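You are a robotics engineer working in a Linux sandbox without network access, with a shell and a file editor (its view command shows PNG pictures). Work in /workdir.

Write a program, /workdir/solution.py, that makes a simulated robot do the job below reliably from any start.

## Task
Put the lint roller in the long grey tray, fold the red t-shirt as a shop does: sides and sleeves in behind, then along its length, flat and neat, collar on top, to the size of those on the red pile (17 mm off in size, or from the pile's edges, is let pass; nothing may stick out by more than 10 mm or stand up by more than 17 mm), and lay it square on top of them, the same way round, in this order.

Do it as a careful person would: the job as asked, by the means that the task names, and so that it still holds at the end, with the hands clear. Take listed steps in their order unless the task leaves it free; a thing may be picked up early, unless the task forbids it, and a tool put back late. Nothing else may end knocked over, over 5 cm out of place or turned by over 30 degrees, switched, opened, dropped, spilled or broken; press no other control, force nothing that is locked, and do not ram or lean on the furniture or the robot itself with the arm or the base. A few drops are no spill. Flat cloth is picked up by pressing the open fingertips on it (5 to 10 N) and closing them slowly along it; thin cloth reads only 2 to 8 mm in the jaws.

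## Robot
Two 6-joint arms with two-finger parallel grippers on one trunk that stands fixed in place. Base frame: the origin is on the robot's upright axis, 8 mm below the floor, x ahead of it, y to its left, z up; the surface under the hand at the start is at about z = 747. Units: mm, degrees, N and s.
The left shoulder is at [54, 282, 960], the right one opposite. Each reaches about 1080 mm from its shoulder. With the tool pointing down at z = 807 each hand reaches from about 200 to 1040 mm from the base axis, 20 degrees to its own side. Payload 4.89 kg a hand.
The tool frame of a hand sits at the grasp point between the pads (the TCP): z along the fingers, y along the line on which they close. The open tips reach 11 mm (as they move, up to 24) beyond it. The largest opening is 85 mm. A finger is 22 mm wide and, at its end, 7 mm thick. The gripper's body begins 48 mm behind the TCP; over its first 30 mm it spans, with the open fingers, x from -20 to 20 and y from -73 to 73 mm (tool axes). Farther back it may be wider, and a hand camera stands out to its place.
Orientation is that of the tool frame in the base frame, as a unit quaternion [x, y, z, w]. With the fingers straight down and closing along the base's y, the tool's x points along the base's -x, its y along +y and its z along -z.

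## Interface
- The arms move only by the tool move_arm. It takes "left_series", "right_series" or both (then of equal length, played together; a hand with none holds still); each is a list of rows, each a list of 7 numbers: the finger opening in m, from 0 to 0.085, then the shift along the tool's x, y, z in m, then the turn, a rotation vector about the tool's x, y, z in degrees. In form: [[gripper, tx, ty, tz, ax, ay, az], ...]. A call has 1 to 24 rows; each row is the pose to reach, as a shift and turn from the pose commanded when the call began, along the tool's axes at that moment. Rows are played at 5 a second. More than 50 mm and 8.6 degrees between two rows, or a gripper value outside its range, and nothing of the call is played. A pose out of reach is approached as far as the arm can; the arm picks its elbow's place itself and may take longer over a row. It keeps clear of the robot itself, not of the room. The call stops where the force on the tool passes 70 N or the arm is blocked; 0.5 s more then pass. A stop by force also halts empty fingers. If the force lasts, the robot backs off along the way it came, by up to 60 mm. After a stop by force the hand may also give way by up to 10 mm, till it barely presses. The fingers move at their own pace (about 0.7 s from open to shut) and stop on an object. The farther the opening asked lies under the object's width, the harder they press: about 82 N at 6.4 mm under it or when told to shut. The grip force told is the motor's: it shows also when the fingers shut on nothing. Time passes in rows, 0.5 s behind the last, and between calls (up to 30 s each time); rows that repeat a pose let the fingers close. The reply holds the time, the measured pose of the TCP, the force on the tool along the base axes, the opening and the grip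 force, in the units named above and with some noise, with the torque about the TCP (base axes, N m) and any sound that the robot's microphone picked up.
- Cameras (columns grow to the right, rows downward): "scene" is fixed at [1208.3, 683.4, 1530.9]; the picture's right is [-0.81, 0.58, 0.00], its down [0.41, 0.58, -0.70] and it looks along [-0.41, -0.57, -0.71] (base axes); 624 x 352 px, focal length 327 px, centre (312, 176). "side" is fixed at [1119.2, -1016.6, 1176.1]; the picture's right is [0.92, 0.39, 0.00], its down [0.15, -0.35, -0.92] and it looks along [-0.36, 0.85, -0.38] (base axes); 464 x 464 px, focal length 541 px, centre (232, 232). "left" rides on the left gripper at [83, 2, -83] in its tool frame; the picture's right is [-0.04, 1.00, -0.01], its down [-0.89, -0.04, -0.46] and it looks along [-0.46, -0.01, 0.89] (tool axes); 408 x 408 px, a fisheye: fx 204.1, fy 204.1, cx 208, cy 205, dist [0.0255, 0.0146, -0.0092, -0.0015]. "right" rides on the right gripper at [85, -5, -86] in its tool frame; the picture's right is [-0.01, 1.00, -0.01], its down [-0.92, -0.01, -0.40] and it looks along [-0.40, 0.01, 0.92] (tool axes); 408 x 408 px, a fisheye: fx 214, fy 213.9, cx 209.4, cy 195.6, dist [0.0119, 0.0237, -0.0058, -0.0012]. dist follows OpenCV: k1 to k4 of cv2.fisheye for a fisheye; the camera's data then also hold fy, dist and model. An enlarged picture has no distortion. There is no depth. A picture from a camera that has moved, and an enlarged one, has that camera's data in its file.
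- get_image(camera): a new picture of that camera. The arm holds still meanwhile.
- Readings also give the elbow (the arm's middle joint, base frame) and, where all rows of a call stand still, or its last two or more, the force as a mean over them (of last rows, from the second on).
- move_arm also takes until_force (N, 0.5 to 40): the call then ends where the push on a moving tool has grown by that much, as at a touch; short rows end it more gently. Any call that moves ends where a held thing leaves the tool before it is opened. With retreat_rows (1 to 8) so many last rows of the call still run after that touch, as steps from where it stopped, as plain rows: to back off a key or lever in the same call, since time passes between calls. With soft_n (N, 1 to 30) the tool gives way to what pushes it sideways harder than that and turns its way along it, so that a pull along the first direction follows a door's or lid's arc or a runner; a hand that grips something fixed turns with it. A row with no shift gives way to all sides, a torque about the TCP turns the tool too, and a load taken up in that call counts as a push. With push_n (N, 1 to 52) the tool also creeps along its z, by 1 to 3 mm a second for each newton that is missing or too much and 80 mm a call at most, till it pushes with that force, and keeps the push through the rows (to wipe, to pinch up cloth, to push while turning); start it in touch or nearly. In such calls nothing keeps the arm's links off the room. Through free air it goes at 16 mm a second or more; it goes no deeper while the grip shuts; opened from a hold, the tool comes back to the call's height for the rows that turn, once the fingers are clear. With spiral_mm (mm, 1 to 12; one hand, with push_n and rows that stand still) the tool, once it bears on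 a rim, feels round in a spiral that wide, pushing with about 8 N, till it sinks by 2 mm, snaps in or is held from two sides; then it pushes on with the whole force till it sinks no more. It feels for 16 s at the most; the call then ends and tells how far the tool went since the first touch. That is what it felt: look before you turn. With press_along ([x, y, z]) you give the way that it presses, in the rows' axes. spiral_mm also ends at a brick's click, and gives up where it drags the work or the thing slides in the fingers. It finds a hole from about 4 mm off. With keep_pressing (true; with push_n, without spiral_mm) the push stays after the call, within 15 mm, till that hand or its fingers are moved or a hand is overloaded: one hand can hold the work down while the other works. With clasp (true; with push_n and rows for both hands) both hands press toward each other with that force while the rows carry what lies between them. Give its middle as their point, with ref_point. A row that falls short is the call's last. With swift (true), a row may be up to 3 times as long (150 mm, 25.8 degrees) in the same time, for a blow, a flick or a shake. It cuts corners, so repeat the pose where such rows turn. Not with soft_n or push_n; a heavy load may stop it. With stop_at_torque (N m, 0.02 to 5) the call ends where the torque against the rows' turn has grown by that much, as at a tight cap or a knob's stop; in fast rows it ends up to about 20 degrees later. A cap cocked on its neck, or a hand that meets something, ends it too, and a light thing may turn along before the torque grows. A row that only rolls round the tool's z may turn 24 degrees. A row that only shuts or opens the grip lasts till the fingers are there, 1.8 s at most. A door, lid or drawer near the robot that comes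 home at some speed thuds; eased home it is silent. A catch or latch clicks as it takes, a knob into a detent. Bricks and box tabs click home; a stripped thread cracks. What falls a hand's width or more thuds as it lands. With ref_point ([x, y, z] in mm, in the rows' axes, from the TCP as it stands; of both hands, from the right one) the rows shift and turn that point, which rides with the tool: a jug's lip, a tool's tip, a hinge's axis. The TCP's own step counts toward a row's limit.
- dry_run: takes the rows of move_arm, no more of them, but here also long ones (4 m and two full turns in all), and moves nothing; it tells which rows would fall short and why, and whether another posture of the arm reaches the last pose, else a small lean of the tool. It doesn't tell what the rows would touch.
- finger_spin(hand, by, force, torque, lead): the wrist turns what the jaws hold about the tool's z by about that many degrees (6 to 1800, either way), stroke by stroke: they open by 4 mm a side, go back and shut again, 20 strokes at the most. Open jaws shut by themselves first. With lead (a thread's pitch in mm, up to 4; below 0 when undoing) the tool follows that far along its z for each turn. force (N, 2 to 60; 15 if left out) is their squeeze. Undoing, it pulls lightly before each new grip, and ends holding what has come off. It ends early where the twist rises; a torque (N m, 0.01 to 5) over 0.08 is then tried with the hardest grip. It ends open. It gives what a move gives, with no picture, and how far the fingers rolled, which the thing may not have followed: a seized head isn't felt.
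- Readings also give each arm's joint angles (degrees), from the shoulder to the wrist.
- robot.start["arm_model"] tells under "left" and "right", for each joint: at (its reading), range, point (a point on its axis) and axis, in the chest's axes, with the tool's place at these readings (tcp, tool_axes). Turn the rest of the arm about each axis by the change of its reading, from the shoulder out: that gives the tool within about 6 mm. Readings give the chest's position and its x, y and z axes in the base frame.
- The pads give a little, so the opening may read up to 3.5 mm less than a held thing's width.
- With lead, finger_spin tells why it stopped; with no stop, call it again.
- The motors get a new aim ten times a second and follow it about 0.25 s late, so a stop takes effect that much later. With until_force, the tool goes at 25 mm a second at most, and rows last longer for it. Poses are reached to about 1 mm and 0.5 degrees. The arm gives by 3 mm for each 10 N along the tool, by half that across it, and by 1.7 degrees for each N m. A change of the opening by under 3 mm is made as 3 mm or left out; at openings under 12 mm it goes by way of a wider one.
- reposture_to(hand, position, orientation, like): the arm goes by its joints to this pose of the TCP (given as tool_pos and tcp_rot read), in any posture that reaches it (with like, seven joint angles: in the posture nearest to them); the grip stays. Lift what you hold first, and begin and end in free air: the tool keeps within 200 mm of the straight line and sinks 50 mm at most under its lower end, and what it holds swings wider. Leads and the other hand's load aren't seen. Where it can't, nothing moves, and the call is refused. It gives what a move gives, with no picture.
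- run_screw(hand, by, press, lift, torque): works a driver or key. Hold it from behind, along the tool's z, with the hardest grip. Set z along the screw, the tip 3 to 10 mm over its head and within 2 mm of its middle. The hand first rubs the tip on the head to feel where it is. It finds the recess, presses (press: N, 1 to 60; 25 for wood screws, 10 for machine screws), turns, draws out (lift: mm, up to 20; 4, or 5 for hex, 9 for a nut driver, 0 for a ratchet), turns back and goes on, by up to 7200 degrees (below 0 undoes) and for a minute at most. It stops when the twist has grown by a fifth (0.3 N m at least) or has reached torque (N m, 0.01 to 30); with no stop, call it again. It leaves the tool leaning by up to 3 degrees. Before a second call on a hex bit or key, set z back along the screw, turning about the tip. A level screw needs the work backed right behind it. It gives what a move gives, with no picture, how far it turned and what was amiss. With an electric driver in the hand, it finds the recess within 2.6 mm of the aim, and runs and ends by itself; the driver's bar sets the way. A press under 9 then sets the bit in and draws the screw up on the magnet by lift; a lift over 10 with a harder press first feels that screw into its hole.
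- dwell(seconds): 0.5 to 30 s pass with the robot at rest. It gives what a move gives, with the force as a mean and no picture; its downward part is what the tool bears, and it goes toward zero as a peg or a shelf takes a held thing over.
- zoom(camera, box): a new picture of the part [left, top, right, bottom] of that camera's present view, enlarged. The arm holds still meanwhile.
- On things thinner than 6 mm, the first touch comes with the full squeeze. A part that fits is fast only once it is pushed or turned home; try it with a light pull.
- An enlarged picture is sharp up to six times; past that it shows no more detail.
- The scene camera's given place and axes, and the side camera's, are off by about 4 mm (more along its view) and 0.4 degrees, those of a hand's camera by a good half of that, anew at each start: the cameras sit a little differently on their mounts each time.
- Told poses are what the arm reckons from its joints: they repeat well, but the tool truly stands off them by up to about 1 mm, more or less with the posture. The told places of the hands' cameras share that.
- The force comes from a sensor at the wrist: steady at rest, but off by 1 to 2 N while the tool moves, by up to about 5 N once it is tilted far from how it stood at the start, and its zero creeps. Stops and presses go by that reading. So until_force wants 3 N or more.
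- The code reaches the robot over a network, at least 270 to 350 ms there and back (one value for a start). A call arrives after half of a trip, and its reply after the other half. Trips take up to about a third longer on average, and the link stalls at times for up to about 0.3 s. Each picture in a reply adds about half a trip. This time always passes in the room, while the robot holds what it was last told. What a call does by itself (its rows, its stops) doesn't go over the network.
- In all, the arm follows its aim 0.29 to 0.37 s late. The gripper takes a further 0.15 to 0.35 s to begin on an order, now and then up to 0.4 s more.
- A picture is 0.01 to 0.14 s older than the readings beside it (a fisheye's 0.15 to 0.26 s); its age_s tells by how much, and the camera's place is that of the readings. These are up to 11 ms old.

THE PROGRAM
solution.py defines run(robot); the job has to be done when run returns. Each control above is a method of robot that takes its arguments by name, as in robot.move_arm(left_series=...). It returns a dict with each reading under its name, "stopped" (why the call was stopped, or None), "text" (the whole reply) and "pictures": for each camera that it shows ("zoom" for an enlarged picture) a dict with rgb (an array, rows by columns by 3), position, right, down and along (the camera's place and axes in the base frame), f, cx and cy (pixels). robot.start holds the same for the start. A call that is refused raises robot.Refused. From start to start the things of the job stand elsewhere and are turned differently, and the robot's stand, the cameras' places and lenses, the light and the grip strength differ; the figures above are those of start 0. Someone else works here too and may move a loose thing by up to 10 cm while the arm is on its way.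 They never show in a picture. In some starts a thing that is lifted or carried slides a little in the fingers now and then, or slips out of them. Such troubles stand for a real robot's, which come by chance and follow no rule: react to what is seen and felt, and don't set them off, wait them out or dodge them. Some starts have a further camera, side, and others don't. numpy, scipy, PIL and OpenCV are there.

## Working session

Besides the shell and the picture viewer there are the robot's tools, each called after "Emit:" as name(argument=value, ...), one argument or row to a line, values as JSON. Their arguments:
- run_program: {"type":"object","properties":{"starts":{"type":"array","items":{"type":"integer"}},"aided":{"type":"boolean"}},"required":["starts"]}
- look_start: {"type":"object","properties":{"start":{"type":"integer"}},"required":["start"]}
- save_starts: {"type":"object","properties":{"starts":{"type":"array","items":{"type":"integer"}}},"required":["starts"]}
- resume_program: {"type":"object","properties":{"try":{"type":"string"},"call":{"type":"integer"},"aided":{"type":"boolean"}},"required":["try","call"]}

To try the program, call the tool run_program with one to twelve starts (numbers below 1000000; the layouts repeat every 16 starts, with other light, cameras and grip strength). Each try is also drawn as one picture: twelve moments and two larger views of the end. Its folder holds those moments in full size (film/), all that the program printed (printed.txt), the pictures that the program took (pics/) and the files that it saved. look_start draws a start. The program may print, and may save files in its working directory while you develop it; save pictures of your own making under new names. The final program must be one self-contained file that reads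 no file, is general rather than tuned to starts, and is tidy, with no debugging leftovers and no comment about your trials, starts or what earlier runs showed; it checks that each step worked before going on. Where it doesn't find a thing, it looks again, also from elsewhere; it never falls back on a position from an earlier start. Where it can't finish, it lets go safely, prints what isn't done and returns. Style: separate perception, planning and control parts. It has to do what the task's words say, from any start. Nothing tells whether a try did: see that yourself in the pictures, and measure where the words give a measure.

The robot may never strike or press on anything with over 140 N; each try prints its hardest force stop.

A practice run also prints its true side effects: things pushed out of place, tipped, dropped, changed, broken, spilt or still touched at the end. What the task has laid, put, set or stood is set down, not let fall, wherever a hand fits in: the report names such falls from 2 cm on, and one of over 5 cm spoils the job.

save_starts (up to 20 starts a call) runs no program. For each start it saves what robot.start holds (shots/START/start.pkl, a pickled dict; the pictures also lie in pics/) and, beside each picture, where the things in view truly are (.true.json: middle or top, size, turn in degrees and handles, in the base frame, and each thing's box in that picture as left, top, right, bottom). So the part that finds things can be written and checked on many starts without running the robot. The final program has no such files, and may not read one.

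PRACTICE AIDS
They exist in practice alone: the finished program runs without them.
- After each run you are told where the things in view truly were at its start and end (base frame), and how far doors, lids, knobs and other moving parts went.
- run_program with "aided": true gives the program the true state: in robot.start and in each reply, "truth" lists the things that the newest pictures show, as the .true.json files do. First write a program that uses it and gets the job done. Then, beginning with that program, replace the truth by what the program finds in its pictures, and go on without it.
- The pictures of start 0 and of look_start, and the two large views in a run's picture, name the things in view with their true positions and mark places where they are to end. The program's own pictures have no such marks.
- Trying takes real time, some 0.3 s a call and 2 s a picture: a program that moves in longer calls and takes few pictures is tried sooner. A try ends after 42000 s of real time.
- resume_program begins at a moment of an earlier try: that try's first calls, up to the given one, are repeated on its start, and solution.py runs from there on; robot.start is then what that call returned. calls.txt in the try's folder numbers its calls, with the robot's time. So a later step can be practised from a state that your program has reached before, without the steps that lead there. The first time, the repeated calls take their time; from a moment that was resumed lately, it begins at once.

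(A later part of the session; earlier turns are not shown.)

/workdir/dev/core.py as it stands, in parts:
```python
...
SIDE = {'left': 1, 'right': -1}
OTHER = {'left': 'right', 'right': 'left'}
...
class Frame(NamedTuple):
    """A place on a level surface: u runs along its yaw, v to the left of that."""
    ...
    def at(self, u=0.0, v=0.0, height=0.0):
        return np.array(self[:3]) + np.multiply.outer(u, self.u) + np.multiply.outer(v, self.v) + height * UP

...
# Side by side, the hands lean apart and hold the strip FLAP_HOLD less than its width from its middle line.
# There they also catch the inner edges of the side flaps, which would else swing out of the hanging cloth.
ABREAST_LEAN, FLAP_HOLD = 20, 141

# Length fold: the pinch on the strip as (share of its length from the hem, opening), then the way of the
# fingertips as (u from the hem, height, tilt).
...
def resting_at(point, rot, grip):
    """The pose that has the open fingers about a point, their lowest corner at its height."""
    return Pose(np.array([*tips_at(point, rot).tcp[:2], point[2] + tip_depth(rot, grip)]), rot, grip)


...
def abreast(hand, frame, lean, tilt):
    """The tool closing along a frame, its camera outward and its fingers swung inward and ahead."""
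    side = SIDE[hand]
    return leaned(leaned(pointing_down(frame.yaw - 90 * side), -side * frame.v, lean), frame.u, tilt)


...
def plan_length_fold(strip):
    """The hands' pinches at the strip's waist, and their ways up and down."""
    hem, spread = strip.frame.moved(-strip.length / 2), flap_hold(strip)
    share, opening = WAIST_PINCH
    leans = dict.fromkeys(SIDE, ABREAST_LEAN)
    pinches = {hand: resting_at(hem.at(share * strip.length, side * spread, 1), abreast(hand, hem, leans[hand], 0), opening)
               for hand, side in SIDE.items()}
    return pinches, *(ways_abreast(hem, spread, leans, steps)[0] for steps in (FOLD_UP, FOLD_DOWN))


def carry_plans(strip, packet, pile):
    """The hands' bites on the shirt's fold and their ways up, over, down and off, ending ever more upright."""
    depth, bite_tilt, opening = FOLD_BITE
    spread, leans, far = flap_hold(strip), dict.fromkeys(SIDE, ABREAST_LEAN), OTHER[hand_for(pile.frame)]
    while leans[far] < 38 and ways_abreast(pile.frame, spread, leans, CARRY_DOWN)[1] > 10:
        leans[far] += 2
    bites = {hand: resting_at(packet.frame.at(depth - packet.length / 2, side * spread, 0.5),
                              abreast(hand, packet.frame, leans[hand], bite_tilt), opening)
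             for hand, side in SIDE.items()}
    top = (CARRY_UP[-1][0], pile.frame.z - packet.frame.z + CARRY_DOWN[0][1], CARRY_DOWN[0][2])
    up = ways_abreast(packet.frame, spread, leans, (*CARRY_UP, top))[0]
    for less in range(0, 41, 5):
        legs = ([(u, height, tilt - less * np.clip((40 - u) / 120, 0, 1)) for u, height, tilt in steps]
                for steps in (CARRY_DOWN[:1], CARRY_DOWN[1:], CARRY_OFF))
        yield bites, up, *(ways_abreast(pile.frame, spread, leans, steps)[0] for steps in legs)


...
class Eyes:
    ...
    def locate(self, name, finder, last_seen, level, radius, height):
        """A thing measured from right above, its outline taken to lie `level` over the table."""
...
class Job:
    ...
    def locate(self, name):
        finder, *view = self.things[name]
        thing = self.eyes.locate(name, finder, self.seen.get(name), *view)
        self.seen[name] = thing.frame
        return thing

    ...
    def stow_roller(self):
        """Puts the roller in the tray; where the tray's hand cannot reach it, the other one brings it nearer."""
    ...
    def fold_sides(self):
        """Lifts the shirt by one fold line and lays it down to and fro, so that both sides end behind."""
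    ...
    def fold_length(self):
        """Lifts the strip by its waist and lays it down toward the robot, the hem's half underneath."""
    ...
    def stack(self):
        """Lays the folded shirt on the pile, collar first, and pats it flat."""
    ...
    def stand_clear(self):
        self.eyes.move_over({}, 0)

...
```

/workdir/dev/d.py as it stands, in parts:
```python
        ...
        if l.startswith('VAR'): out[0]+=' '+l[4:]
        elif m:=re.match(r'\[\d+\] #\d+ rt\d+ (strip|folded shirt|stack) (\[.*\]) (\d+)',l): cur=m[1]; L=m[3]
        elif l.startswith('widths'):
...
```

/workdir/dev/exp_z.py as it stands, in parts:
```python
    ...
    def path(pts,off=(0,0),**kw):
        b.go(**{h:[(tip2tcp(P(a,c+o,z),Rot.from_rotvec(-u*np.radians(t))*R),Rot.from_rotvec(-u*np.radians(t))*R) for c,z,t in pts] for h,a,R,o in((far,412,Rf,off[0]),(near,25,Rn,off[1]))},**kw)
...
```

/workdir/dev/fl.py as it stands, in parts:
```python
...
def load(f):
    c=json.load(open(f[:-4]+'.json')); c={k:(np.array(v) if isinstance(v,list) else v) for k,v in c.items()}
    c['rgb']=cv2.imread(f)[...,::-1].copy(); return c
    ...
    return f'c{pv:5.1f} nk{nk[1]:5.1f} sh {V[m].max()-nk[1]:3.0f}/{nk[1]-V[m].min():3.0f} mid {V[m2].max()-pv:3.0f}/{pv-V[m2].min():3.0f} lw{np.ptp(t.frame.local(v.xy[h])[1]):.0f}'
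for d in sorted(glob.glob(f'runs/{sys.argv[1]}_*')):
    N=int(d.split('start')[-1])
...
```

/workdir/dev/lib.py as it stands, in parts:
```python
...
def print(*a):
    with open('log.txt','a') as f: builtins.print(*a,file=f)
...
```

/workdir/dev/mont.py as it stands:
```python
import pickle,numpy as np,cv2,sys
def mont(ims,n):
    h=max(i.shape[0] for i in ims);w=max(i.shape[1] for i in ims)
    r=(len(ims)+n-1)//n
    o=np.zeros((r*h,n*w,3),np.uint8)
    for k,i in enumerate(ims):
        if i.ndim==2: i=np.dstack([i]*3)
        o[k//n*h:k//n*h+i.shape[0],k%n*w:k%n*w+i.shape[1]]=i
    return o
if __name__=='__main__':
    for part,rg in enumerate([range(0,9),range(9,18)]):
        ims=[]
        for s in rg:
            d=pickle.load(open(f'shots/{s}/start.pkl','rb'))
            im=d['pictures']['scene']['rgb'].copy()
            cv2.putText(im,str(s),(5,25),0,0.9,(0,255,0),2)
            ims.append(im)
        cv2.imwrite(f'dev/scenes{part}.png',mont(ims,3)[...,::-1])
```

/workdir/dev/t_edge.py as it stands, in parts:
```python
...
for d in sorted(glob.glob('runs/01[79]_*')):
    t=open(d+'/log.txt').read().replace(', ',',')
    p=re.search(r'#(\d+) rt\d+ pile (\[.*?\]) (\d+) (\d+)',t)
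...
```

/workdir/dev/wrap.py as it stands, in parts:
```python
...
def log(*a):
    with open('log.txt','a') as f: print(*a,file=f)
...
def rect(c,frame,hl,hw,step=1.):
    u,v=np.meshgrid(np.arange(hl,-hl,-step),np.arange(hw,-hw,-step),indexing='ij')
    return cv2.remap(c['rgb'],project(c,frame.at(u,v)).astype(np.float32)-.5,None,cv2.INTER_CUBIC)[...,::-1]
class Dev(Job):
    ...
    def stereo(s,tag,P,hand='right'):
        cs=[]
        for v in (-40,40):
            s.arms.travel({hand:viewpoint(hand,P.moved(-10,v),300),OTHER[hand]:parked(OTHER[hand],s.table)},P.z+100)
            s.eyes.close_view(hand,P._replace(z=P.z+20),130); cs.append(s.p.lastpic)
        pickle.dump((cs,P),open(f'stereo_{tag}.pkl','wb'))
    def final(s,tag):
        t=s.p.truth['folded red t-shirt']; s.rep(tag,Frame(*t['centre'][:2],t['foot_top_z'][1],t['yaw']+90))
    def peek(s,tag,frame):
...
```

```bash
cd /workdir && python dev/st.py 6 runs/019_start{277,279,280,282,283,286,274,278,281,285}/stereo_p.pkl; grep -n "TWIST\|ABREAST_LEAN\|FLAP_HOLD" dev/core_019.py; sed -n '/^HEM_SWEEP/,/^SWEEP_OFF/p;/^WAIST/,/^CARRY_DOWN/p' dev/core_019.py; sed -n '/^def abreast/,/^def stage/p' dev/core_019.py
```

```text
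361:# inward: they hold the strip FLAP_HOLD less than its width from its middle line, and lean on by FLAP_TWIST.
362:FLAP_HOLD, FLAP_TWIST = 141, 8
547:    spread = np.clip(strip.width - FLAP_HOLD, 28, 58)
574:    leans = dict.fromkeys(SIDE, lean + FLAP_TWIST)
582:    leans, far = dict.fromkeys(SIDE, lean + FLAP_TWIST), 'right' if pile.frame.y > 0 else 'left'
586:                              abreast(hand, packet.frame, leans[hand] - FLAP_TWIST, bite_tilt), opening)
HEM_SWEEP = ((25, 96),
             ((192, 375, 0), (132, 348, 0), (32, 291, 0), (-68, 225, 0), (-118, 185, 0)),
             ((-90, 160, 0), (-53, 135, 3), (-10, 100, 10), (21, 64, 20), (52, 47, 25), (72, 29, 28), (83, 10, 30)))
SHOULDER_SWEEP = ((410, 91),
                  ((183, 376, 0), (123, 349, 0), (23, 292, 0), (-77, 225, 0), (-127, 185, 0)),
                  ((-110, 158, 0), (-79, 137, 3), (-21, 112, 8), (25, 80, 15), (54, 55, 22), (71, 31, 26), (81, 10, 28)))
SWEEP_OFF = ((89, 22, 28), (102, 60, 15), (102, 110, 0))
WAIST_PINCH = (211, 75)
FOLD_UP = ((238, 45, 0), (303, 124, 8), (360, 183, 15), (388, 190, 15))
FOLD_DOWN = ((340, 168, 15), (280, 157, 15), (210, 140, 15), (150, 95, 20), (120, 45, 32), (107, 17, 40))

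# Carrying the folded shirt by its fold: the bite as (into the fold, tilt, opening), then the way of the
# fingertips as (u, height, tilt), up from the middle of the shirt and down to the middle of the pile.
FOLD_BITE = (32, 42, 55)
CARRY_UP = ((-75, 50, 42), (-42, 108, 45), (10, 168, 50), (40, 210, 55))
CARRY_DOWN = ((112, 225, 60), (110, 186, 60), (88, 167, 60), (40, 154, 58), (0, 133, 54), (-46, 88, 48),
def abreast(hand, frame, lean, tilt):
    """The tool closing along a frame, its camera outward and its fingers swung inward and ahead."""
    side = SIDE[hand]
    return leaned(leaned(pointing_down(frame.yaw - 90 * side), -side * frame.v, lean), frame.u, tilt)


def flap_hold(strip):
    """How far the hands hold the strip from its middle line, and how far they must lean apart there."""
    spread = np.clip(strip.width - FLAP_HOLD, 28, 58)
    return spread, np.degrees(np.arcsin((WRISTS_ABREAST / 2 - spread) / (WRIST_BEHIND + tip_reach(0))))


def ways_abreast(frame, spread, leans, steps, most_tilt=80):
    """Both hands' ways side by side; they tilt farther, then stay back, where one would not reach."""
    ways, shortfall = {hand: [] for hand in SIDE}, 0
    for u, height, tilt in steps:
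        for more in range(0, 200, 2):
            back = max(0, tilt + more - most_tilt)
            poses = {hand: tips_at(frame.at(u - back, side * spread, height),
                                   abreast(hand, frame, leans[hand], tilt + more - back)) for hand, side in SIDE.items()}
            if all(reaches(*reach) for reach in poses.items()):
                break
        shortfall = max(shortfall, more)
        for hand, pose in poses.items():
            ways[hand].append(pose)
    return ways, shortfall


def plan_length_fold(strip):
    """The hands' pinches at the strip's waist, and their ways up and down."""
    hem = strip.frame.moved(-strip.length / 2)
    spread, lean = flap_hold(strip)
    waist, opening = WAIST_PINCH
    pinches = {hand: resting_at(hem.at(waist, side * spread, 1), abreast(hand, hem, lean, 0), opening)
               for hand, side in SIDE.items()}
    leans = dict.fromkeys(SIDE, lean + FLAP_TWIST)
    return pinches, *(ways_abreast(hem, spread, leans, steps)[0] for steps in (FOLD_UP, FOLD_DOWN))


def carry_plans(strip, packet, pile):
    """The hands' bites on the shirt's fold and their ways up, over, down and off, ending ever more upright."""
    depth, bite_tilt, opening = FOLD_BITE
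    spread, lean = flap_hold(strip)
    leans, far = dict.fromkeys(SIDE, lean + FLAP_TWIST), 'right' if pile.frame.y > 0 else 'left'
    while leans[far] < 38 and ways_abreast(pile.frame, spread, leans, CARRY_DOWN)[1] > 10:
        leans[far] += 2
    bites = {hand: resting_at(packet.frame.at(depth - packet.length / 2, side * spread, 0.5),
                              abreast(hand, packet.frame, leans[hand] - FLAP_TWIST, bite_tilt), opening)
             for hand, side in SIDE.items()}
    top = (CARRY_UP[-1][0], pile.frame.z - packet.frame.z + CARRY_DOWN[0][1], CARRY_DOWN[0][2])
    up = ways_abreast(packet.frame, spread, leans, (*CARRY_UP, top))[0]
    for less in range(0, 41, 5):
        legs = ([(u, height, tilt - less * np.clip((40 - u) / 120, 0, 1)) for u, height, tilt in steps]
                for steps in (CARRY_DOWN[:1], CARRY_DOWN[1:], CARRY_OFF))
        yield bites, up, *(ways_abreast(pile.frame, spread, leans, steps)[0] for steps in legs)


def stage(plans, index):
```

View /workdir/dev/a.png

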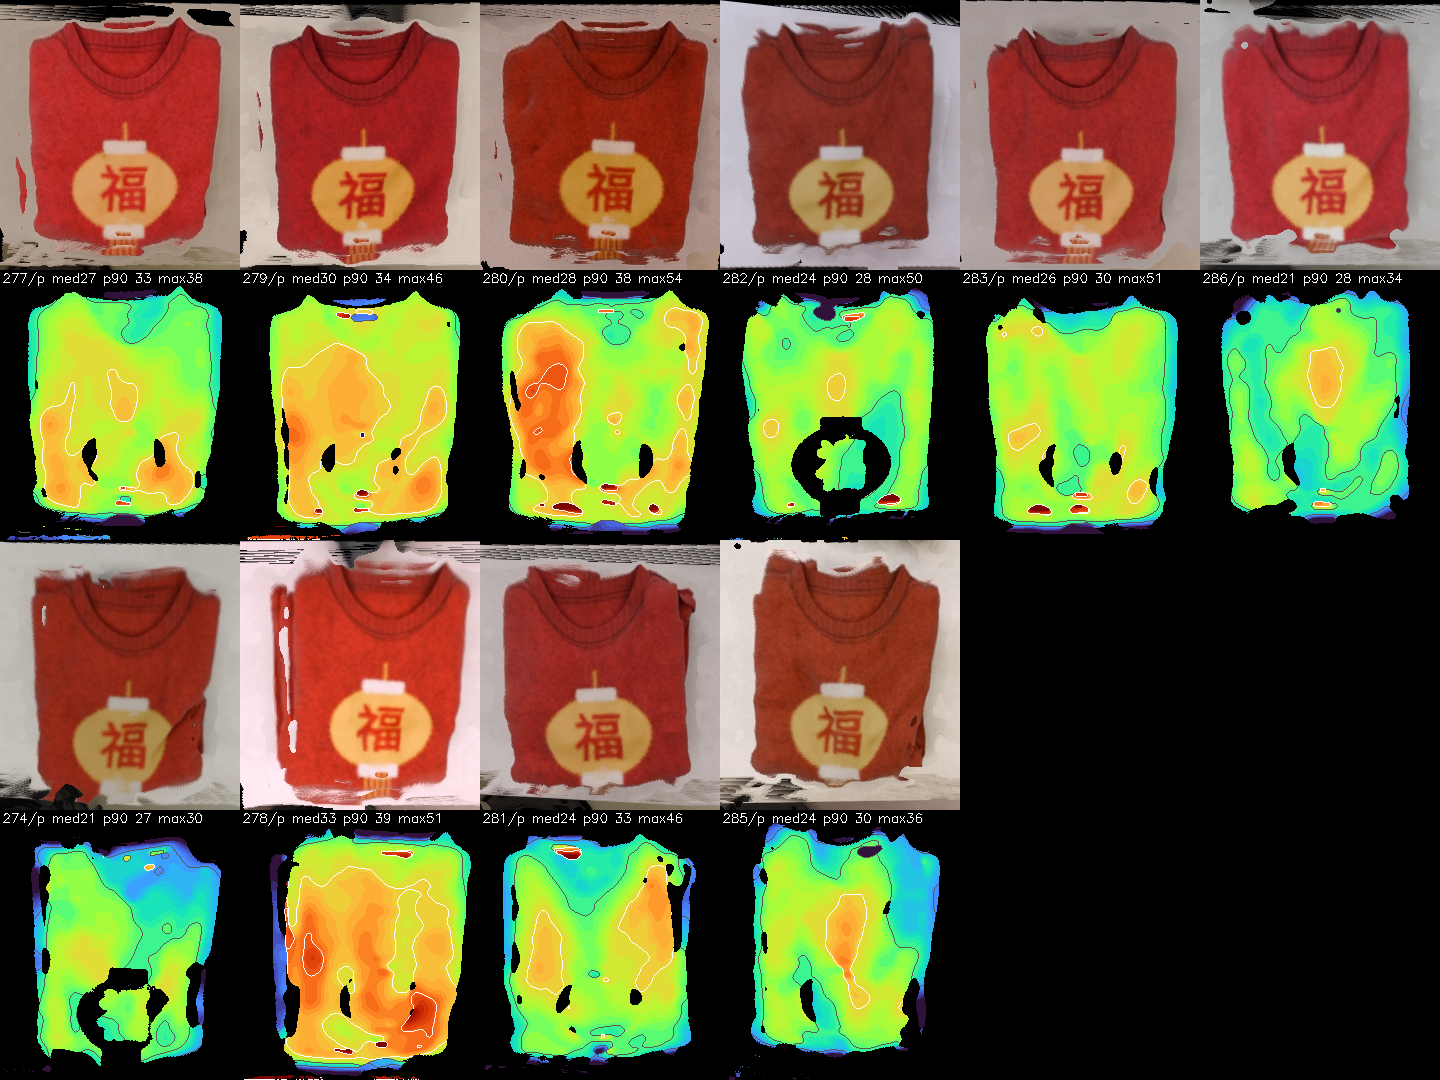

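```bash
cd /workdir && python - <<'E'
s=open('dev/core.py').read()
s=s.replace('''# There they also catch the inner edges of the side flaps, which would else swing out of the hanging cloth.
ABREAST_LEAN, FLAP_HOLD = 20, 141
''','''# There they also catch the inner edges of the side flaps, which would else swing out of the hanging cloth.
# They take hold leaning less than they carry, and so turn the flaps inward.
TAKING_LEAN, CARRYING_LEAN, FLAP_HOLD = 15, 20, 147
''')
s=s.replace('''    leans = dict.fromkeys(SIDE, ABREAST_LEAN)
    pinches = {hand: resting_at(hem.at(share * strip.length, side * spread, 1), abreast(hand, hem, leans[hand], 0), opening)
               for hand, side in SIDE.items()}
''','''    pinches = {hand: resting_at(hem.at(share * strip.length, side * spread, 1),
                                abreast(hand, hem, TAKING_LEAN, 0), opening) for hand, side in SIDE.items()}
    leans = dict.fromkeys(SIDE, CARRYING_LEAN)
''')
s=s.replace("dict.fromkeys(SIDE, ABREAST_LEAN), OTHER","dict.fromkeys(SIDE, CARRYING_LEAN), OTHER")
s=s.replace('''                              abreast(hand, packet.frame, leans[hand], bite_tilt), opening)
             for hand, side in SIDE.items()}''','''                              abreast(hand, packet.frame, leans[hand] - CARRYING_LEAN + TAKING_LEAN, bite_tilt),
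                              opening) for hand, side in SIDE.items()}''')
assert 'ABREAST_LEAN' not in s
open('dev/core.py','w').write(s)
E
cat > dev/exp_021.py <<'E'
import sys; sys.path.insert(0,'/workdir/dev')
from wrap import *
@guarded
def run(robot):
    j=Dev(robot); pp=core.plan_pats
    def pats(pile):
        j.seen['stack']=pile.frame; j.locate('stack'); j.final('END'); return pp(pile)
    core.plan_pats=pats
    j.stow_roller(); j.fold_sides(); j.fold_length()
    try: j.stack()
    except Trouble as t: log('note',t)
    j.final('END'); j.stereo('p',j.pile.frame); j.stand_clear()
E
cp dev/exp_021.py solution.py
```

```text
(no output)
```

Emit:
run_program(
  starts=[288,290,291,292,294,296,297,298,299,300,301,303],
  aided=true,
)

```text
start 288: the program ran to its end; ended at 239 s after 106 calls; force stops 0; side effects: none; picture: runs/021_start288/film.png
truly, at the start (base frame, mm): lint roller middle [896.0, 390.0, 771.0], turned -151.0 degrees; roller tray top [903.0, -479.0, 751.0], turned -93.0 degrees; red t-shirt middle [781.0, -27.0, 750.0], its own corners (two of the hem, then the upper outer ends) [[545.0, 134.0, 749.0], [554.0, -199.0, 750.0], [902.0, -276.0, 750.0], [889.0, 229.0, 750.0]], the middle of its top edge [984.0, -21.0, 749.0], 100% lying open; folded red t-shirt middle [673.0, -428.0, 799.0], turned -92.0 degrees; folded red t-shirt middle [672.0, -429.0, 778.0], turned -91.0 degrees; folded red t-shirt middle [678.0, -437.0, 757.0], turned -94.0 degrees; long grey tray middle [903.0, -479.0, 760.0], turned -93.0 degrees
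truly, at the end (base frame, mm): lint roller middle [903.0, -483.0, 774.0], turned 177.0 degrees; roller tray top [903.0, -479.0, 751.0], turned -93.0 degrees; red t-shirt middle [662.0, -431.0, 822.0], its own corners (two of the hem, then the upper outer ends) [[776.0, -427.0, 823.0], [763.0, -432.0, 825.0], [702.0, -362.0, 819.0], [684.0, -495.0, 830.0]], the middle of its top edge [770.0, -430.0, 828.0], 25% lying open; folded red t-shirt middle [670.0, -428.0, 799.0], turned -92.0 degrees; folded red t-shirt middle [669.0, -429.0, 778.0], turned -91.0 degrees; folded red t-shirt middle [675.0, -437.0, 757.0], turned -94.0 degrees

start 290: the program ran to its end; ended at 235 s after 108 calls; force stops 0; side effects: none; picture: runs/021_start290/film.png
truly, at the start (base frame, mm): lint roller middle [849.0, 359.0, 757.0], turned 35.0 degrees; roller tray top [836.0, -448.0, 740.0], turned -103.0 degrees; red t-shirt middle [733.0, -27.0, 738.0], its own corners (two of the hem, then the upper outer ends) [[503.0, 142.0, 738.0], [500.0, -191.0, 738.0], [845.0, -281.0, 739.0], [850.0, 224.0, 739.0]], the middle of its top edge [936.0, -29.0, 737.0], 100% lying open; folded red t-shirt middle [559.0, -439.0, 788.0], turned -92.0 degrees; folded red t-shirt middle [561.0, -436.0, 767.0], turned -91.0 degrees; folded red t-shirt middle [567.0, -444.0, 746.0], turned -93.0 degrees; long grey tray middle [836.0, -448.0, 748.0], turned -103.0 degrees
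truly, at the end (base frame, mm): lint roller middle [837.0, -443.0, 761.0], turned -13.0 degrees; roller tray top [837.0, -448.0, 740.0], turned -103.0 degrees; red t-shirt middle [550.0, -440.0, 809.0], its own corners (two of the hem, then the upper outer ends) [[656.0, -385.0, 806.0], [652.0, -450.0, 806.0], [594.0, -385.0, 807.0], [573.0, -509.0, 811.0]], the middle of its top edge [664.0, -456.0, 805.0], 28% lying open; folded red t-shirt middle [557.0, -438.0, 788.0], turned -91.0 degrees; folded red t-shirt middle [560.0, -435.0, 767.0], turned -90.0 degrees; folded red t-shirt middle [566.0, -443.0, 746.0], turned -93.0 degrees

start 291: the program ran to its end; ended at 209 s after 92 calls; force stops 0; side effects: none; picture: runs/021_start291/film.png
truly, at the start (base frame, mm): lint roller middle [599.0, 416.0, 753.0], turned -118.0 degrees; roller tray top [866.0, -334.0, 735.0], turned -97.0 degrees; red t-shirt middle [766.0, 94.0, 734.0], its own corners (two of the hem, then the upper outer ends) [[512.0, 225.0, 733.0], [682.0, 47.0, 737.0], [907.0, -146.0, 733.0], [844.0, 354.0, 733.0]], the middle of its top edge [963.0, 115.0, 733.0], 98% lying open; folded red t-shirt middle [660.0, -309.0, 783.0], turned -82.0 degrees; folded red t-shirt middle [661.0, -304.0, 762.0], turned -80.0 degrees; folded red t-shirt middle [668.0, -311.0, 741.0], turned -83.0 degrees; long grey tray middle [866.0, -334.0, 743.0], turned -97.0 degrees
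truly, at the end (base frame, mm): lint roller middle [862.0, -336.0, 757.0], turned 175.0 degrees; roller tray top [866.0, -334.0, 735.0], turned -97.0 degrees; red t-shirt middle [646.0, -314.0, 804.0], its own corners (two of the hem, then the upper outer ends) [[755.0, -271.0, 806.0], [757.0, -308.0, 805.0], [681.0, -267.0, 802.0], [673.0, -376.0, 807.0]], the middle of its top edge [750.0, -306.0, 807.0], 26% lying open; folded red t-shirt middle [659.0, -309.0, 783.0], turned -81.0 degrees; folded red t-shirt middle [659.0, -304.0, 762.0], turned -80.0 degrees; folded red t-shirt middle [666.0, -310.0, 741.0], turned -83.0 degrees

start 292: the program ran to its end; ended at 238 s after 110 calls; force stops 0; side effects: none; picture: runs/021_start292/film.png
truly, at the start (base frame, mm): lint roller middle [738.0, 365.0, 757.0], turned 130.0 degrees; roller tray top [848.0, -448.0, 739.0], turned -102.0 degrees; red t-shirt middle [759.0, -25.0, 738.0], its own corners (two of the hem, then the upper outer ends) [[535.0, 152.0, 737.0], [519.0, -180.0, 738.0], [861.0, -282.0, 738.0], [885.0, 222.0, 738.0]], the middle of its top edge [961.0, -34.0, 737.0], 100% lying open; folded red t-shirt middle [589.0, -410.0, 787.0], turned -100.0 degrees; folded red t-shirt middle [587.0, -412.0, 766.0], turned -99.0 degrees; folded red t-shirt middle [592.0, -420.0, 745.0], turned -102.0 degrees; long grey tray middle [848.0, -448.0, 748.0], turned -102.0 degrees
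truly, at the end (base frame, mm): lint roller middle [846.0, -443.0, 761.0], turned -10.0 degrees; roller tray top [847.0, -448.0, 739.0], turned -102.0 degrees; red t-shirt middle [581.0, -410.0, 808.0], its own corners (two of the hem, then the upper outer ends) [[680.0, -401.0, 809.0], [672.0, -433.0, 810.0], [634.0, -382.0, 807.0], [611.0, -474.0, 811.0]], the middle of its top edge [691.0, -425.0, 802.0], 27% lying open; folded red t-shirt middle [589.0, -410.0, 787.0], turned -100.0 degrees; folded red t-shirt middle [587.0, -412.0, 766.0], turned -99.0 degrees; folded red t-shirt middle [592.0, -420.0, 745.0], turned -102.0 degrees

start 294: the program ran to its end; ended at 288 s after 119 calls; force stops 0; side effects: none; picture: runs/021_start294/film.png
truly, at the start (base frame, mm): lint roller middle [723.0, 353.0, 754.0], turned -93.0 degrees; roller tray top [872.0, -389.0, 737.0], turned -68.0 degrees; red t-shirt middle [752.0, 50.0, 737.0], its own corners (two of the hem, then the upper outer ends) [[513.0, 192.0, 735.0], [539.0, -139.0, 735.0], [853.0, -97.0, 748.0], [852.0, 304.0, 736.0]], the middle of its top edge [956.0, 57.0, 735.0], 96% lying open; folded red t-shirt middle [646.0, -310.0, 785.0], turned -93.0 degrees; folded red t-shirt middle [644.0, -312.0, 764.0], turned -91.0 degrees; folded red t-shirt middle [650.0, -320.0, 743.0], turned -94.0 degrees
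truly, at the end (base frame, mm): lint roller middle [874.0, -393.0, 758.0], turned -159.0 degrees; roller tray top [872.0, -389.0, 737.0], turned -68.0 degrees; red t-shirt middle [635.0, -308.0, 807.0], its own corners (two of the hem, then the upper outer ends) [[746.0, -267.0, 802.0], [734.0, -339.0, 806.0], [692.0, -291.0, 802.0], [675.0, -353.0, 809.0]], the middle of its top edge [746.0, -295.0, 808.0], 29% lying open; folded red t-shirt middle [643.0, -311.0, 785.0], turned -93.0 degrees; folded red t-shirt middle [644.0, -312.0, 764.0], turned -91.0 degrees; folded red t-shirt middle [650.0, -320.0, 743.0], turned -94.0 degrees

start 296: the program ran to its end; ended at 243 s after 107 calls; force stops 0; side effects: none; picture: runs/021_start296/film.png
truly, at the start (base frame, mm): lint roller middle [711.0, 377.0, 765.0], turned -70.0 degrees; roller tray top [940.0, -331.0, 748.0], turned -83.0 degrees; red t-shirt middle [769.0, 39.0, 747.0], its own corners (two of the hem, then the upper outer ends) [[516.0, 172.0, 746.0], [567.0, -158.0, 747.0], [923.0, -187.0, 746.0], [865.0, 287.0, 745.0]], the middle of its top edge [958.0, 65.0, 762.0], 100% lying open; folded red t-shirt middle [685.0, -410.0, 796.0], turned -93.0 degrees; folded red t-shirt middle [684.0, -416.0, 775.0], turned -92.0 degrees; folded red t-shirt middle [690.0, -424.0, 754.0], turned -95.0 degrees
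truly, at the end (base frame, mm): lint roller middle [941.0, -334.0, 769.0], turned -173.0 degrees; roller tray top [940.0, -331.0, 748.0], turned -83.0 degrees; red t-shirt middle [672.0, -407.0, 818.0], its own corners (two of the hem, then the upper outer ends) [[770.0, -389.0, 820.0], [770.0, -446.0, 817.0], [710.0, -348.0, 821.0], [728.0, -442.0, 816.0]], the middle of its top edge [787.0, -411.0, 814.0], 28% lying open; folded red t-shirt middle [684.0, -410.0, 796.0], turned -93.0 degrees; folded red t-shirt middle [683.0, -416.0, 775.0], turned -92.0 degrees; folded red t-shirt middle [689.0, -424.0, 754.0], turned -95.0 degrees

start 297: the program ran to its end; ended at 237 s after 102 calls; force stops 0; side effects: none; picture: runs/021_start297/film.png
truly, at the start (base frame, mm): lint roller middle [704.0, 385.0, 760.0], turned 137.0 degrees; roller tray top [848.0, -425.0, 742.0], turned -103.0 degrees; red t-shirt middle [766.0, -12.0, 742.0], its own corners (two of the hem, then the upper outer ends) [[719.0, 66.0, 757.0], [524.0, -167.0, 743.0], [870.0, -264.0, 741.0], [877.0, 241.0, 741.0]], the middle of its top edge [961.0, -12.0, 740.0], 94% lying open; folded red t-shirt middle [583.0, -360.0, 790.0], turned -93.0 degrees; folded red t-shirt middle [584.0, -358.0, 769.0], turned -91.0 degrees; folded red t-shirt middle [589.0, -365.0, 748.0], turned -94.0 degrees; long grey tray middle [848.0, -425.0, 751.0], turned -103.0 degrees
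truly, at the end (base frame, mm): lint roller middle [851.0, -420.0, 764.0], turned -13.0 degrees; roller tray top [848.0, -425.0, 742.0], turned -103.0 degrees; red t-shirt middle [570.0, -357.0, 813.0], its own corners (two of the hem, then the upper outer ends) [[678.0, -349.0, 810.0], [679.0, -378.0, 812.0], [597.0, -295.0, 815.0], [589.0, -384.0, 809.0]], the middle of its top edge [676.0, -356.0, 820.0], 25% lying open; folded red t-shirt middle [579.0, -360.0, 790.0], turned -93.0 degrees; folded red t-shirt middle [582.0, -359.0, 769.0], turned -92.0 degrees; folded red t-shirt middle [587.0, -366.0, 748.0], turned -95.0 degrees

start 298: the program ran to its end; ended at 241 s after 107 calls; force stops 0; side effects: none; picture: runs/021_start298/film.png
truly, at the start (base frame, mm): lint roller middle [798.0, 410.0, 758.0], turned -66.0 degrees; roller tray top [866.0, -378.0, 740.0], turned -98.0 degrees; red t-shirt middle [776.0, 45.0, 739.0], its own corners (two of the hem, then the upper outer ends) [[641.0, 146.0, 754.0], [533.0, -102.0, 738.0], [874.0, -213.0, 739.0], [902.0, 290.0, 738.0]], the middle of its top edge [977.0, 33.0, 738.0], 100% lying open; folded red t-shirt middle [610.0, -330.0, 788.0], turned -92.0 degrees; folded red t-shirt middle [611.0, -327.0, 767.0], turned -91.0 degrees; folded red t-shirt middle [617.0, -335.0, 746.0], turned -94.0 degrees; long grey tray middle [866.0, -378.0, 749.0], turned -98.0 degrees
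truly, at the end (base frame, mm): lint roller middle [868.0, -380.0, 761.0], turned 173.0 degrees; roller tray top [866.0, -378.0, 740.0], turned -98.0 degrees; red t-shirt middle [607.0, -328.0, 809.0], its own corners (two of the hem, then the upper outer ends) [[710.0, -287.0, 806.0], [700.0, -371.0, 809.0], [650.0, -278.0, 813.0], [663.0, -358.0, 807.0]], the middle of its top edge [721.0, -339.0, 805.0], 29% lying open; folded red t-shirt middle [609.0, -331.0, 788.0], turned -93.0 degrees; folded red t-shirt middle [610.0, -328.0, 767.0], turned -92.0 degrees; folded red t-shirt middle [616.0, -336.0, 746.0], turned -94.0 degrees

start 299: the program ran to its end; ended at 251 s after 106 calls; force stops 0; side effects: none; picture: runs/021_start299/film.png
truly, at the start (base frame, mm): lint roller middle [897.0, 307.0, 763.0], turned -114.0 degrees; roller tray top [939.0, -487.0, 746.0], turned -108.0 degrees; red t-shirt middle [789.0, -55.0, 744.0], its own corners (two of the hem, then the upper outer ends) [[550.0, 101.0, 744.0], [565.0, -231.0, 744.0], [915.0, -302.0, 745.0], [892.0, 202.0, 745.0]], the middle of its top edge [992.0, -46.0, 744.0], 100% lying open; folded red t-shirt middle [659.0, -476.0, 794.0], turned -99.0 degrees; folded red t-shirt middle [658.0, -481.0, 773.0], turned -97.0 degrees; folded red t-shirt middle [663.0, -489.0, 752.0], turned -100.0 degrees
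truly, at the end (base frame, mm): lint roller middle [936.0, -484.0, 767.0], turned 162.0 degrees; roller tray top [939.0, -487.0, 746.0], turned -108.0 degrees; red t-shirt middle [643.0, -476.0, 816.0], its own corners (two of the hem, then the upper outer ends) [[738.0, -462.0, 809.0], [726.0, -499.0, 820.0], [688.0, -446.0, 814.0], [678.0, -540.0, 819.0]], the middle of its top edge [758.0, -504.0, 806.0], 29% lying open; folded red t-shirt middle [657.0, -473.0, 794.0], turned -98.0 degrees; folded red t-shirt middle [655.0, -478.0, 773.0], turned -97.0 degrees; folded red t-shirt middle [660.0, -486.0, 752.0], turned -99.0 degrees

start 300: the program ran to its end; ended at 230 s after 102 calls; force stops 0; side effects: none; picture: runs/021_start300/film.png
truly, at the start (base frame, mm): lint roller middle [671.0, 373.0, 765.0], turned 26.0 degrees; roller tray top [898.0, -414.0, 747.0], turned -110.0 degrees; red t-shirt middle [763.0, 28.0, 746.0], its own corners (two of the hem, then the upper outer ends) [[518.0, 169.0, 745.0], [552.0, -163.0, 745.0], [910.0, -200.0, 745.0], [860.0, 280.0, 745.0]], the middle of its top edge [952.0, 61.0, 745.0], 100% lying open; folded red t-shirt middle [648.0, -343.0, 795.0], turned -95.0 degrees; folded red t-shirt middle [646.0, -347.0, 774.0], turned -94.0 degrees; folded red t-shirt middle [652.0, -355.0, 753.0], turned -96.0 degrees; long grey tray middle [898.0, -414.0, 755.0], turned -110.0 degrees
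truly, at the end (base frame, mm): lint roller middle [898.0, -410.0, 768.0], turned -20.0 degrees; roller tray top [898.0, -414.0, 747.0], turned -110.0 degrees; red t-shirt middle [642.0, -342.0, 817.0], its own corners (two of the hem, then the upper outer ends) [[742.0, -320.0, 815.0], [743.0, -384.0, 813.0], [681.0, -286.0, 821.0], [704.0, -371.0, 814.0]], the middle of its top edge [750.0, -357.0, 813.0], 27% lying open; folded red t-shirt middle [646.0, -344.0, 795.0], turned -95.0 degrees; folded red t-shirt middle [644.0, -348.0, 774.0], turned -94.0 degrees; folded red t-shirt middle [650.0, -356.0, 753.0], turned -97.0 degrees

start 301: the program ran to its end; ended at 233 s after 105 calls; force stops 0; side effects: none; picture: runs/021_start301/film.png
truly, at the start (base frame, mm): lint roller middle [689.0, 454.0, 768.0], turned -66.0 degrees; roller tray top [880.0, -363.0, 751.0], turned -114.0 degrees; red t-shirt middle [765.0, 54.0, 749.0], its own corners (two of the hem, then the upper outer ends) [[520.0, 200.0, 749.0], [549.0, -132.0, 749.0], [902.0, -187.0, 750.0], [858.0, 315.0, 750.0]], the middle of its top edge [967.0, 72.0, 748.0], 100% lying open; folded red t-shirt middle [627.0, -375.0, 799.0], turned -91.0 degrees; folded red t-shirt middle [626.0, -376.0, 778.0], turned -90.0 degrees; folded red t-shirt middle [632.0, -384.0, 757.0], turned -92.0 degrees
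truly, at the end (base frame, mm): lint roller middle [880.0, -364.0, 772.0], turned 155.0 degrees; roller tray top [880.0, -363.0, 751.0], turned -114.0 degrees; red t-shirt middle [608.0, -377.0, 820.0], its own corners (two of the hem, then the upper outer ends) [[726.0, -349.0, 813.0], [716.0, -389.0, 814.0], [652.0, -331.0, 818.0], [620.0, -442.0, 824.0]], the middle of its top edge [711.0, -371.0, 825.0], 26% lying open; folded red t-shirt middle [626.0, -375.0, 799.0], turned -91.0 degrees; folded red t-shirt middle [625.0, -376.0, 778.0], turned -90.0 degrees; folded red t-shirt middle [631.0, -383.0, 757.0], turned -92.0 degrees

start 303: the program ran to its end; ended at 237 s after 104 calls; force stops 0; side effects: none; picture: runs/021_start303/film.png
truly, at the start (base frame, mm): lint roller middle [733.0, 326.0, 769.0], turned 88.0 degrees; roller tray top [893.0, -474.0, 751.0], turned -95.0 degrees; red t-shirt middle [786.0, -39.0, 750.0], its own corners (two of the hem, then the upper outer ends) [[555.0, 125.0, 749.0], [559.0, -209.0, 749.0], [912.0, -277.0, 749.0], [906.0, 201.0, 749.0]], the middle of its top edge [979.0, -21.0, 749.0], 100% lying open; folded red t-shirt middle [617.0, -436.0, 799.0], turned -100.0 degrees; folded red t-shirt middle [615.0, -439.0, 778.0], turned -99.0 degrees; folded red t-shirt middle [620.0, -448.0, 757.0], turned -102.0 degrees; long grey tray middle [893.0, -474.0, 760.0], turned -95.0 degrees
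truly, at the end (base frame, mm): lint roller middle [895.0, -467.0, 773.0], turned -5.0 degrees; roller tray top [894.0, -474.0, 751.0], turned -95.0 degrees; red t-shirt middle [606.0, -430.0, 820.0], its own corners (two of the hem, then the upper outer ends) [[714.0, -430.0, 815.0], [701.0, -464.0, 819.0], [643.0, -371.0, 824.0], [648.0, -476.0, 819.0]], the middle of its top edge [715.0, -438.0, 818.0], 26% lying open; folded red t-shirt middle [612.0, -437.0, 799.0], turned -100.0 degrees; folded red t-shirt middle [610.0, -440.0, 778.0], turned -99.0 degrees; folded red t-shirt middle [615.0, -448.0, 757.0], turned -102.0 degrees
```

```bash
cd /workdir && cat > dev/e.py <<'E'
"""aided batch digest: one line per start + montage (packet, final stack with the pile's true box)"""
import sys,glob,re,ast,pickle; sys.path.insert(0,'/workdir/dev')
from wrap import *
from mont import mont
ims=[]
for d in sorted(glob.glob(f'runs/{sys.argv[1]}_*')):
    o=d.split('start')[-1]; N=o; ends=[]
    for l in open(d+'/log.txt'):
        l=l.strip().replace(', ',',')
        if l.startswith('VAR'): o+=' '+l[4:]
        elif m:=re.match(r'\[\d+\] #\d+ rt\d+ (strip|folded shirt|stack) (\[.*\]) (\d+)',l): cur=m[1]; L=m[3]
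        elif l.startswith('widths'):
            w=ast.literal_eval(l.split()[1]); o+=f' |{L}{[w[0],w[len(w)//2],w[-1]]}o{l.split()[-1]}'.replace(', ',',')
        elif m:=re.match(r'END own (\S+) neck (\S+) mid (\S+) top (\d+) corn (\S+)',l): o+=f' t{m[4]}'; ends=m
        elif l.startswith(('core.','note','solution.')) or 'Error' in l: o+=' !'+l[-40:]
    if ends:
        own=ast.literal_eval(ends[1]); o+=f' hem{own[0][:2]}{own[1][:2]} nk{ast.literal_eval(ends[2])[:2]} {ends[5]}'.replace(', ',',')
    print(o)
    a=sorted(glob.glob(d+'/t*_folded.png')); f=sorted(glob.glob(d+'/c*_zoom.pkl'))
    if not(a and ends): continue
    n=[int(m[1]) for l in open(d+'/log.txt') if (m:=re.match(r'\[\d+\] #(\d+) rt\d+ stack',l))][-1]
    c,T=pickle.load(open(glob.glob(d+f'/c{n:03d}_*.pkl')[0],'rb')); t=T['folded red t-shirt']; P=Frame(*t['centre'][:2],t['foot_top_z'][1]+14,t['yaw']+90)
    im=rect(c,P,140,125).copy(); cv2.rectangle(im,(125-90,140-110),(125+90,140+110),(0,255,0),1); cv2.putText(im,N,(2,14),0,.5,(255,0,0),1)
    ims.append(np.hstack([cv2.imread(a[-1])[5:-5,20:-20],im]))
cv2.imwrite('dev/a.png',mont(ims,3))
E
python dev/e.py 021
```

```text
288 |443[172,175,168]o1 |227[167,171,172]o2 |228[163,177,177]o2 t34 |228[165,178,178]o2 t30 hem[106,5][93,-1] nk[100,1] [[87,87],[-95,80],[-102,-86],[98,-88]]
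290 |441[187,181,167]o3 |236[168,192,202]o6 |232[171,190,205]o9 t36 |232[169,190,205]o9 t31 hem[98,55][95,-10] nk[107,-16] [[86,105],[-102,77],[-106,-85],[95,-105]]
291 |429[180,174,160]o4 |216[164,172,175]o5 |222[167,178,187]o6 t36 |222[167,177,186]o6 t33 hem[101,23][97,-14] nk[90,-11] [[94,90],[-107,76],[-104,-80],[80,-100]]
292 |434[188,177,168]o7 |230[173,176,179]o4 |229[173,181,193]o9 t34 |229[173,183,194]o7 t28 hem[88,25][86,-8] nk[103,3] [[86,98],[-109,81],[-103,-86],[99,-95]]
294 |432[183,186,173]o2 |233[186,190,194]o4 |232[186,206,218]o9 t41 |232[186,207,217]o8 !thers in size and it does not lie square t33 hem[101,49][92,-23] nk[102,21] [[77,116],[-105,92],[-101,-94],[94,-85]]
296 |434[185,179,172]o4 |229[176,181,192]o8 |230[176,184,191]o4 t32 |228[176,186,192]o4 t29 hem[85,25][88,-31] nk[103,4] [[-111,79],[-109,-89],[98,-86],[87,100]]
297 |433[182,173,161]o7 |225[167,165,168]o1 |220[170,173,176]o2 t37 |219[169,174,177]o3 t29 hem[98,16][101,-13] nk[97,9] [[86,94],[-106,73],[-93,-86],[91,-79]]
298 |433[190,184,174]o3 |229[182,184,192]o5 |232[182,195,204]o7 t36 |232[182,195,206]o7 t28 hem[99,49][93,-35] nk[112,-2] [[89,104],[-101,91],[-97,-91],[104,-93]]
299 |435[187,184,171]o2 |230[173,184,190]o6 |231[177,192,192]o2 t38 |232[176,192,192]o2 !s on the pile,but it does not lie square t30 hem[79,22][72,-16] nk[104,-17] [[-105,87],[-117,-83],[89,-111],[102,80]]
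300 |432[196,179,167]o10 |224[170,173,178]o3 |227[171,189,197]o6 t33 |226[171,183,197]o7 t32 hem[94,32][100,-31] nk[105,-4] [[-100,81],[-103,-80],[96,-93],[91,90]]
301 |429[173,176,164]o1 |218[166,170,176]o4 |220[168,175,184]o5 t41 |221[165,177,186]o5 t35 hem[100,28][90,-12] nk[85,5] [[94,83],[-116,74],[-106,-82],[97,-78]]
303 |423[181,170,159]o5 |226[169,167,173]o3 |221[163,178,187]o6 t36 |222[162,179,186]o5 t30 hem[99,25][92,-11] nk[102,17] [[-100,79],[-97,-84],[101,-75],[91,97]]
```

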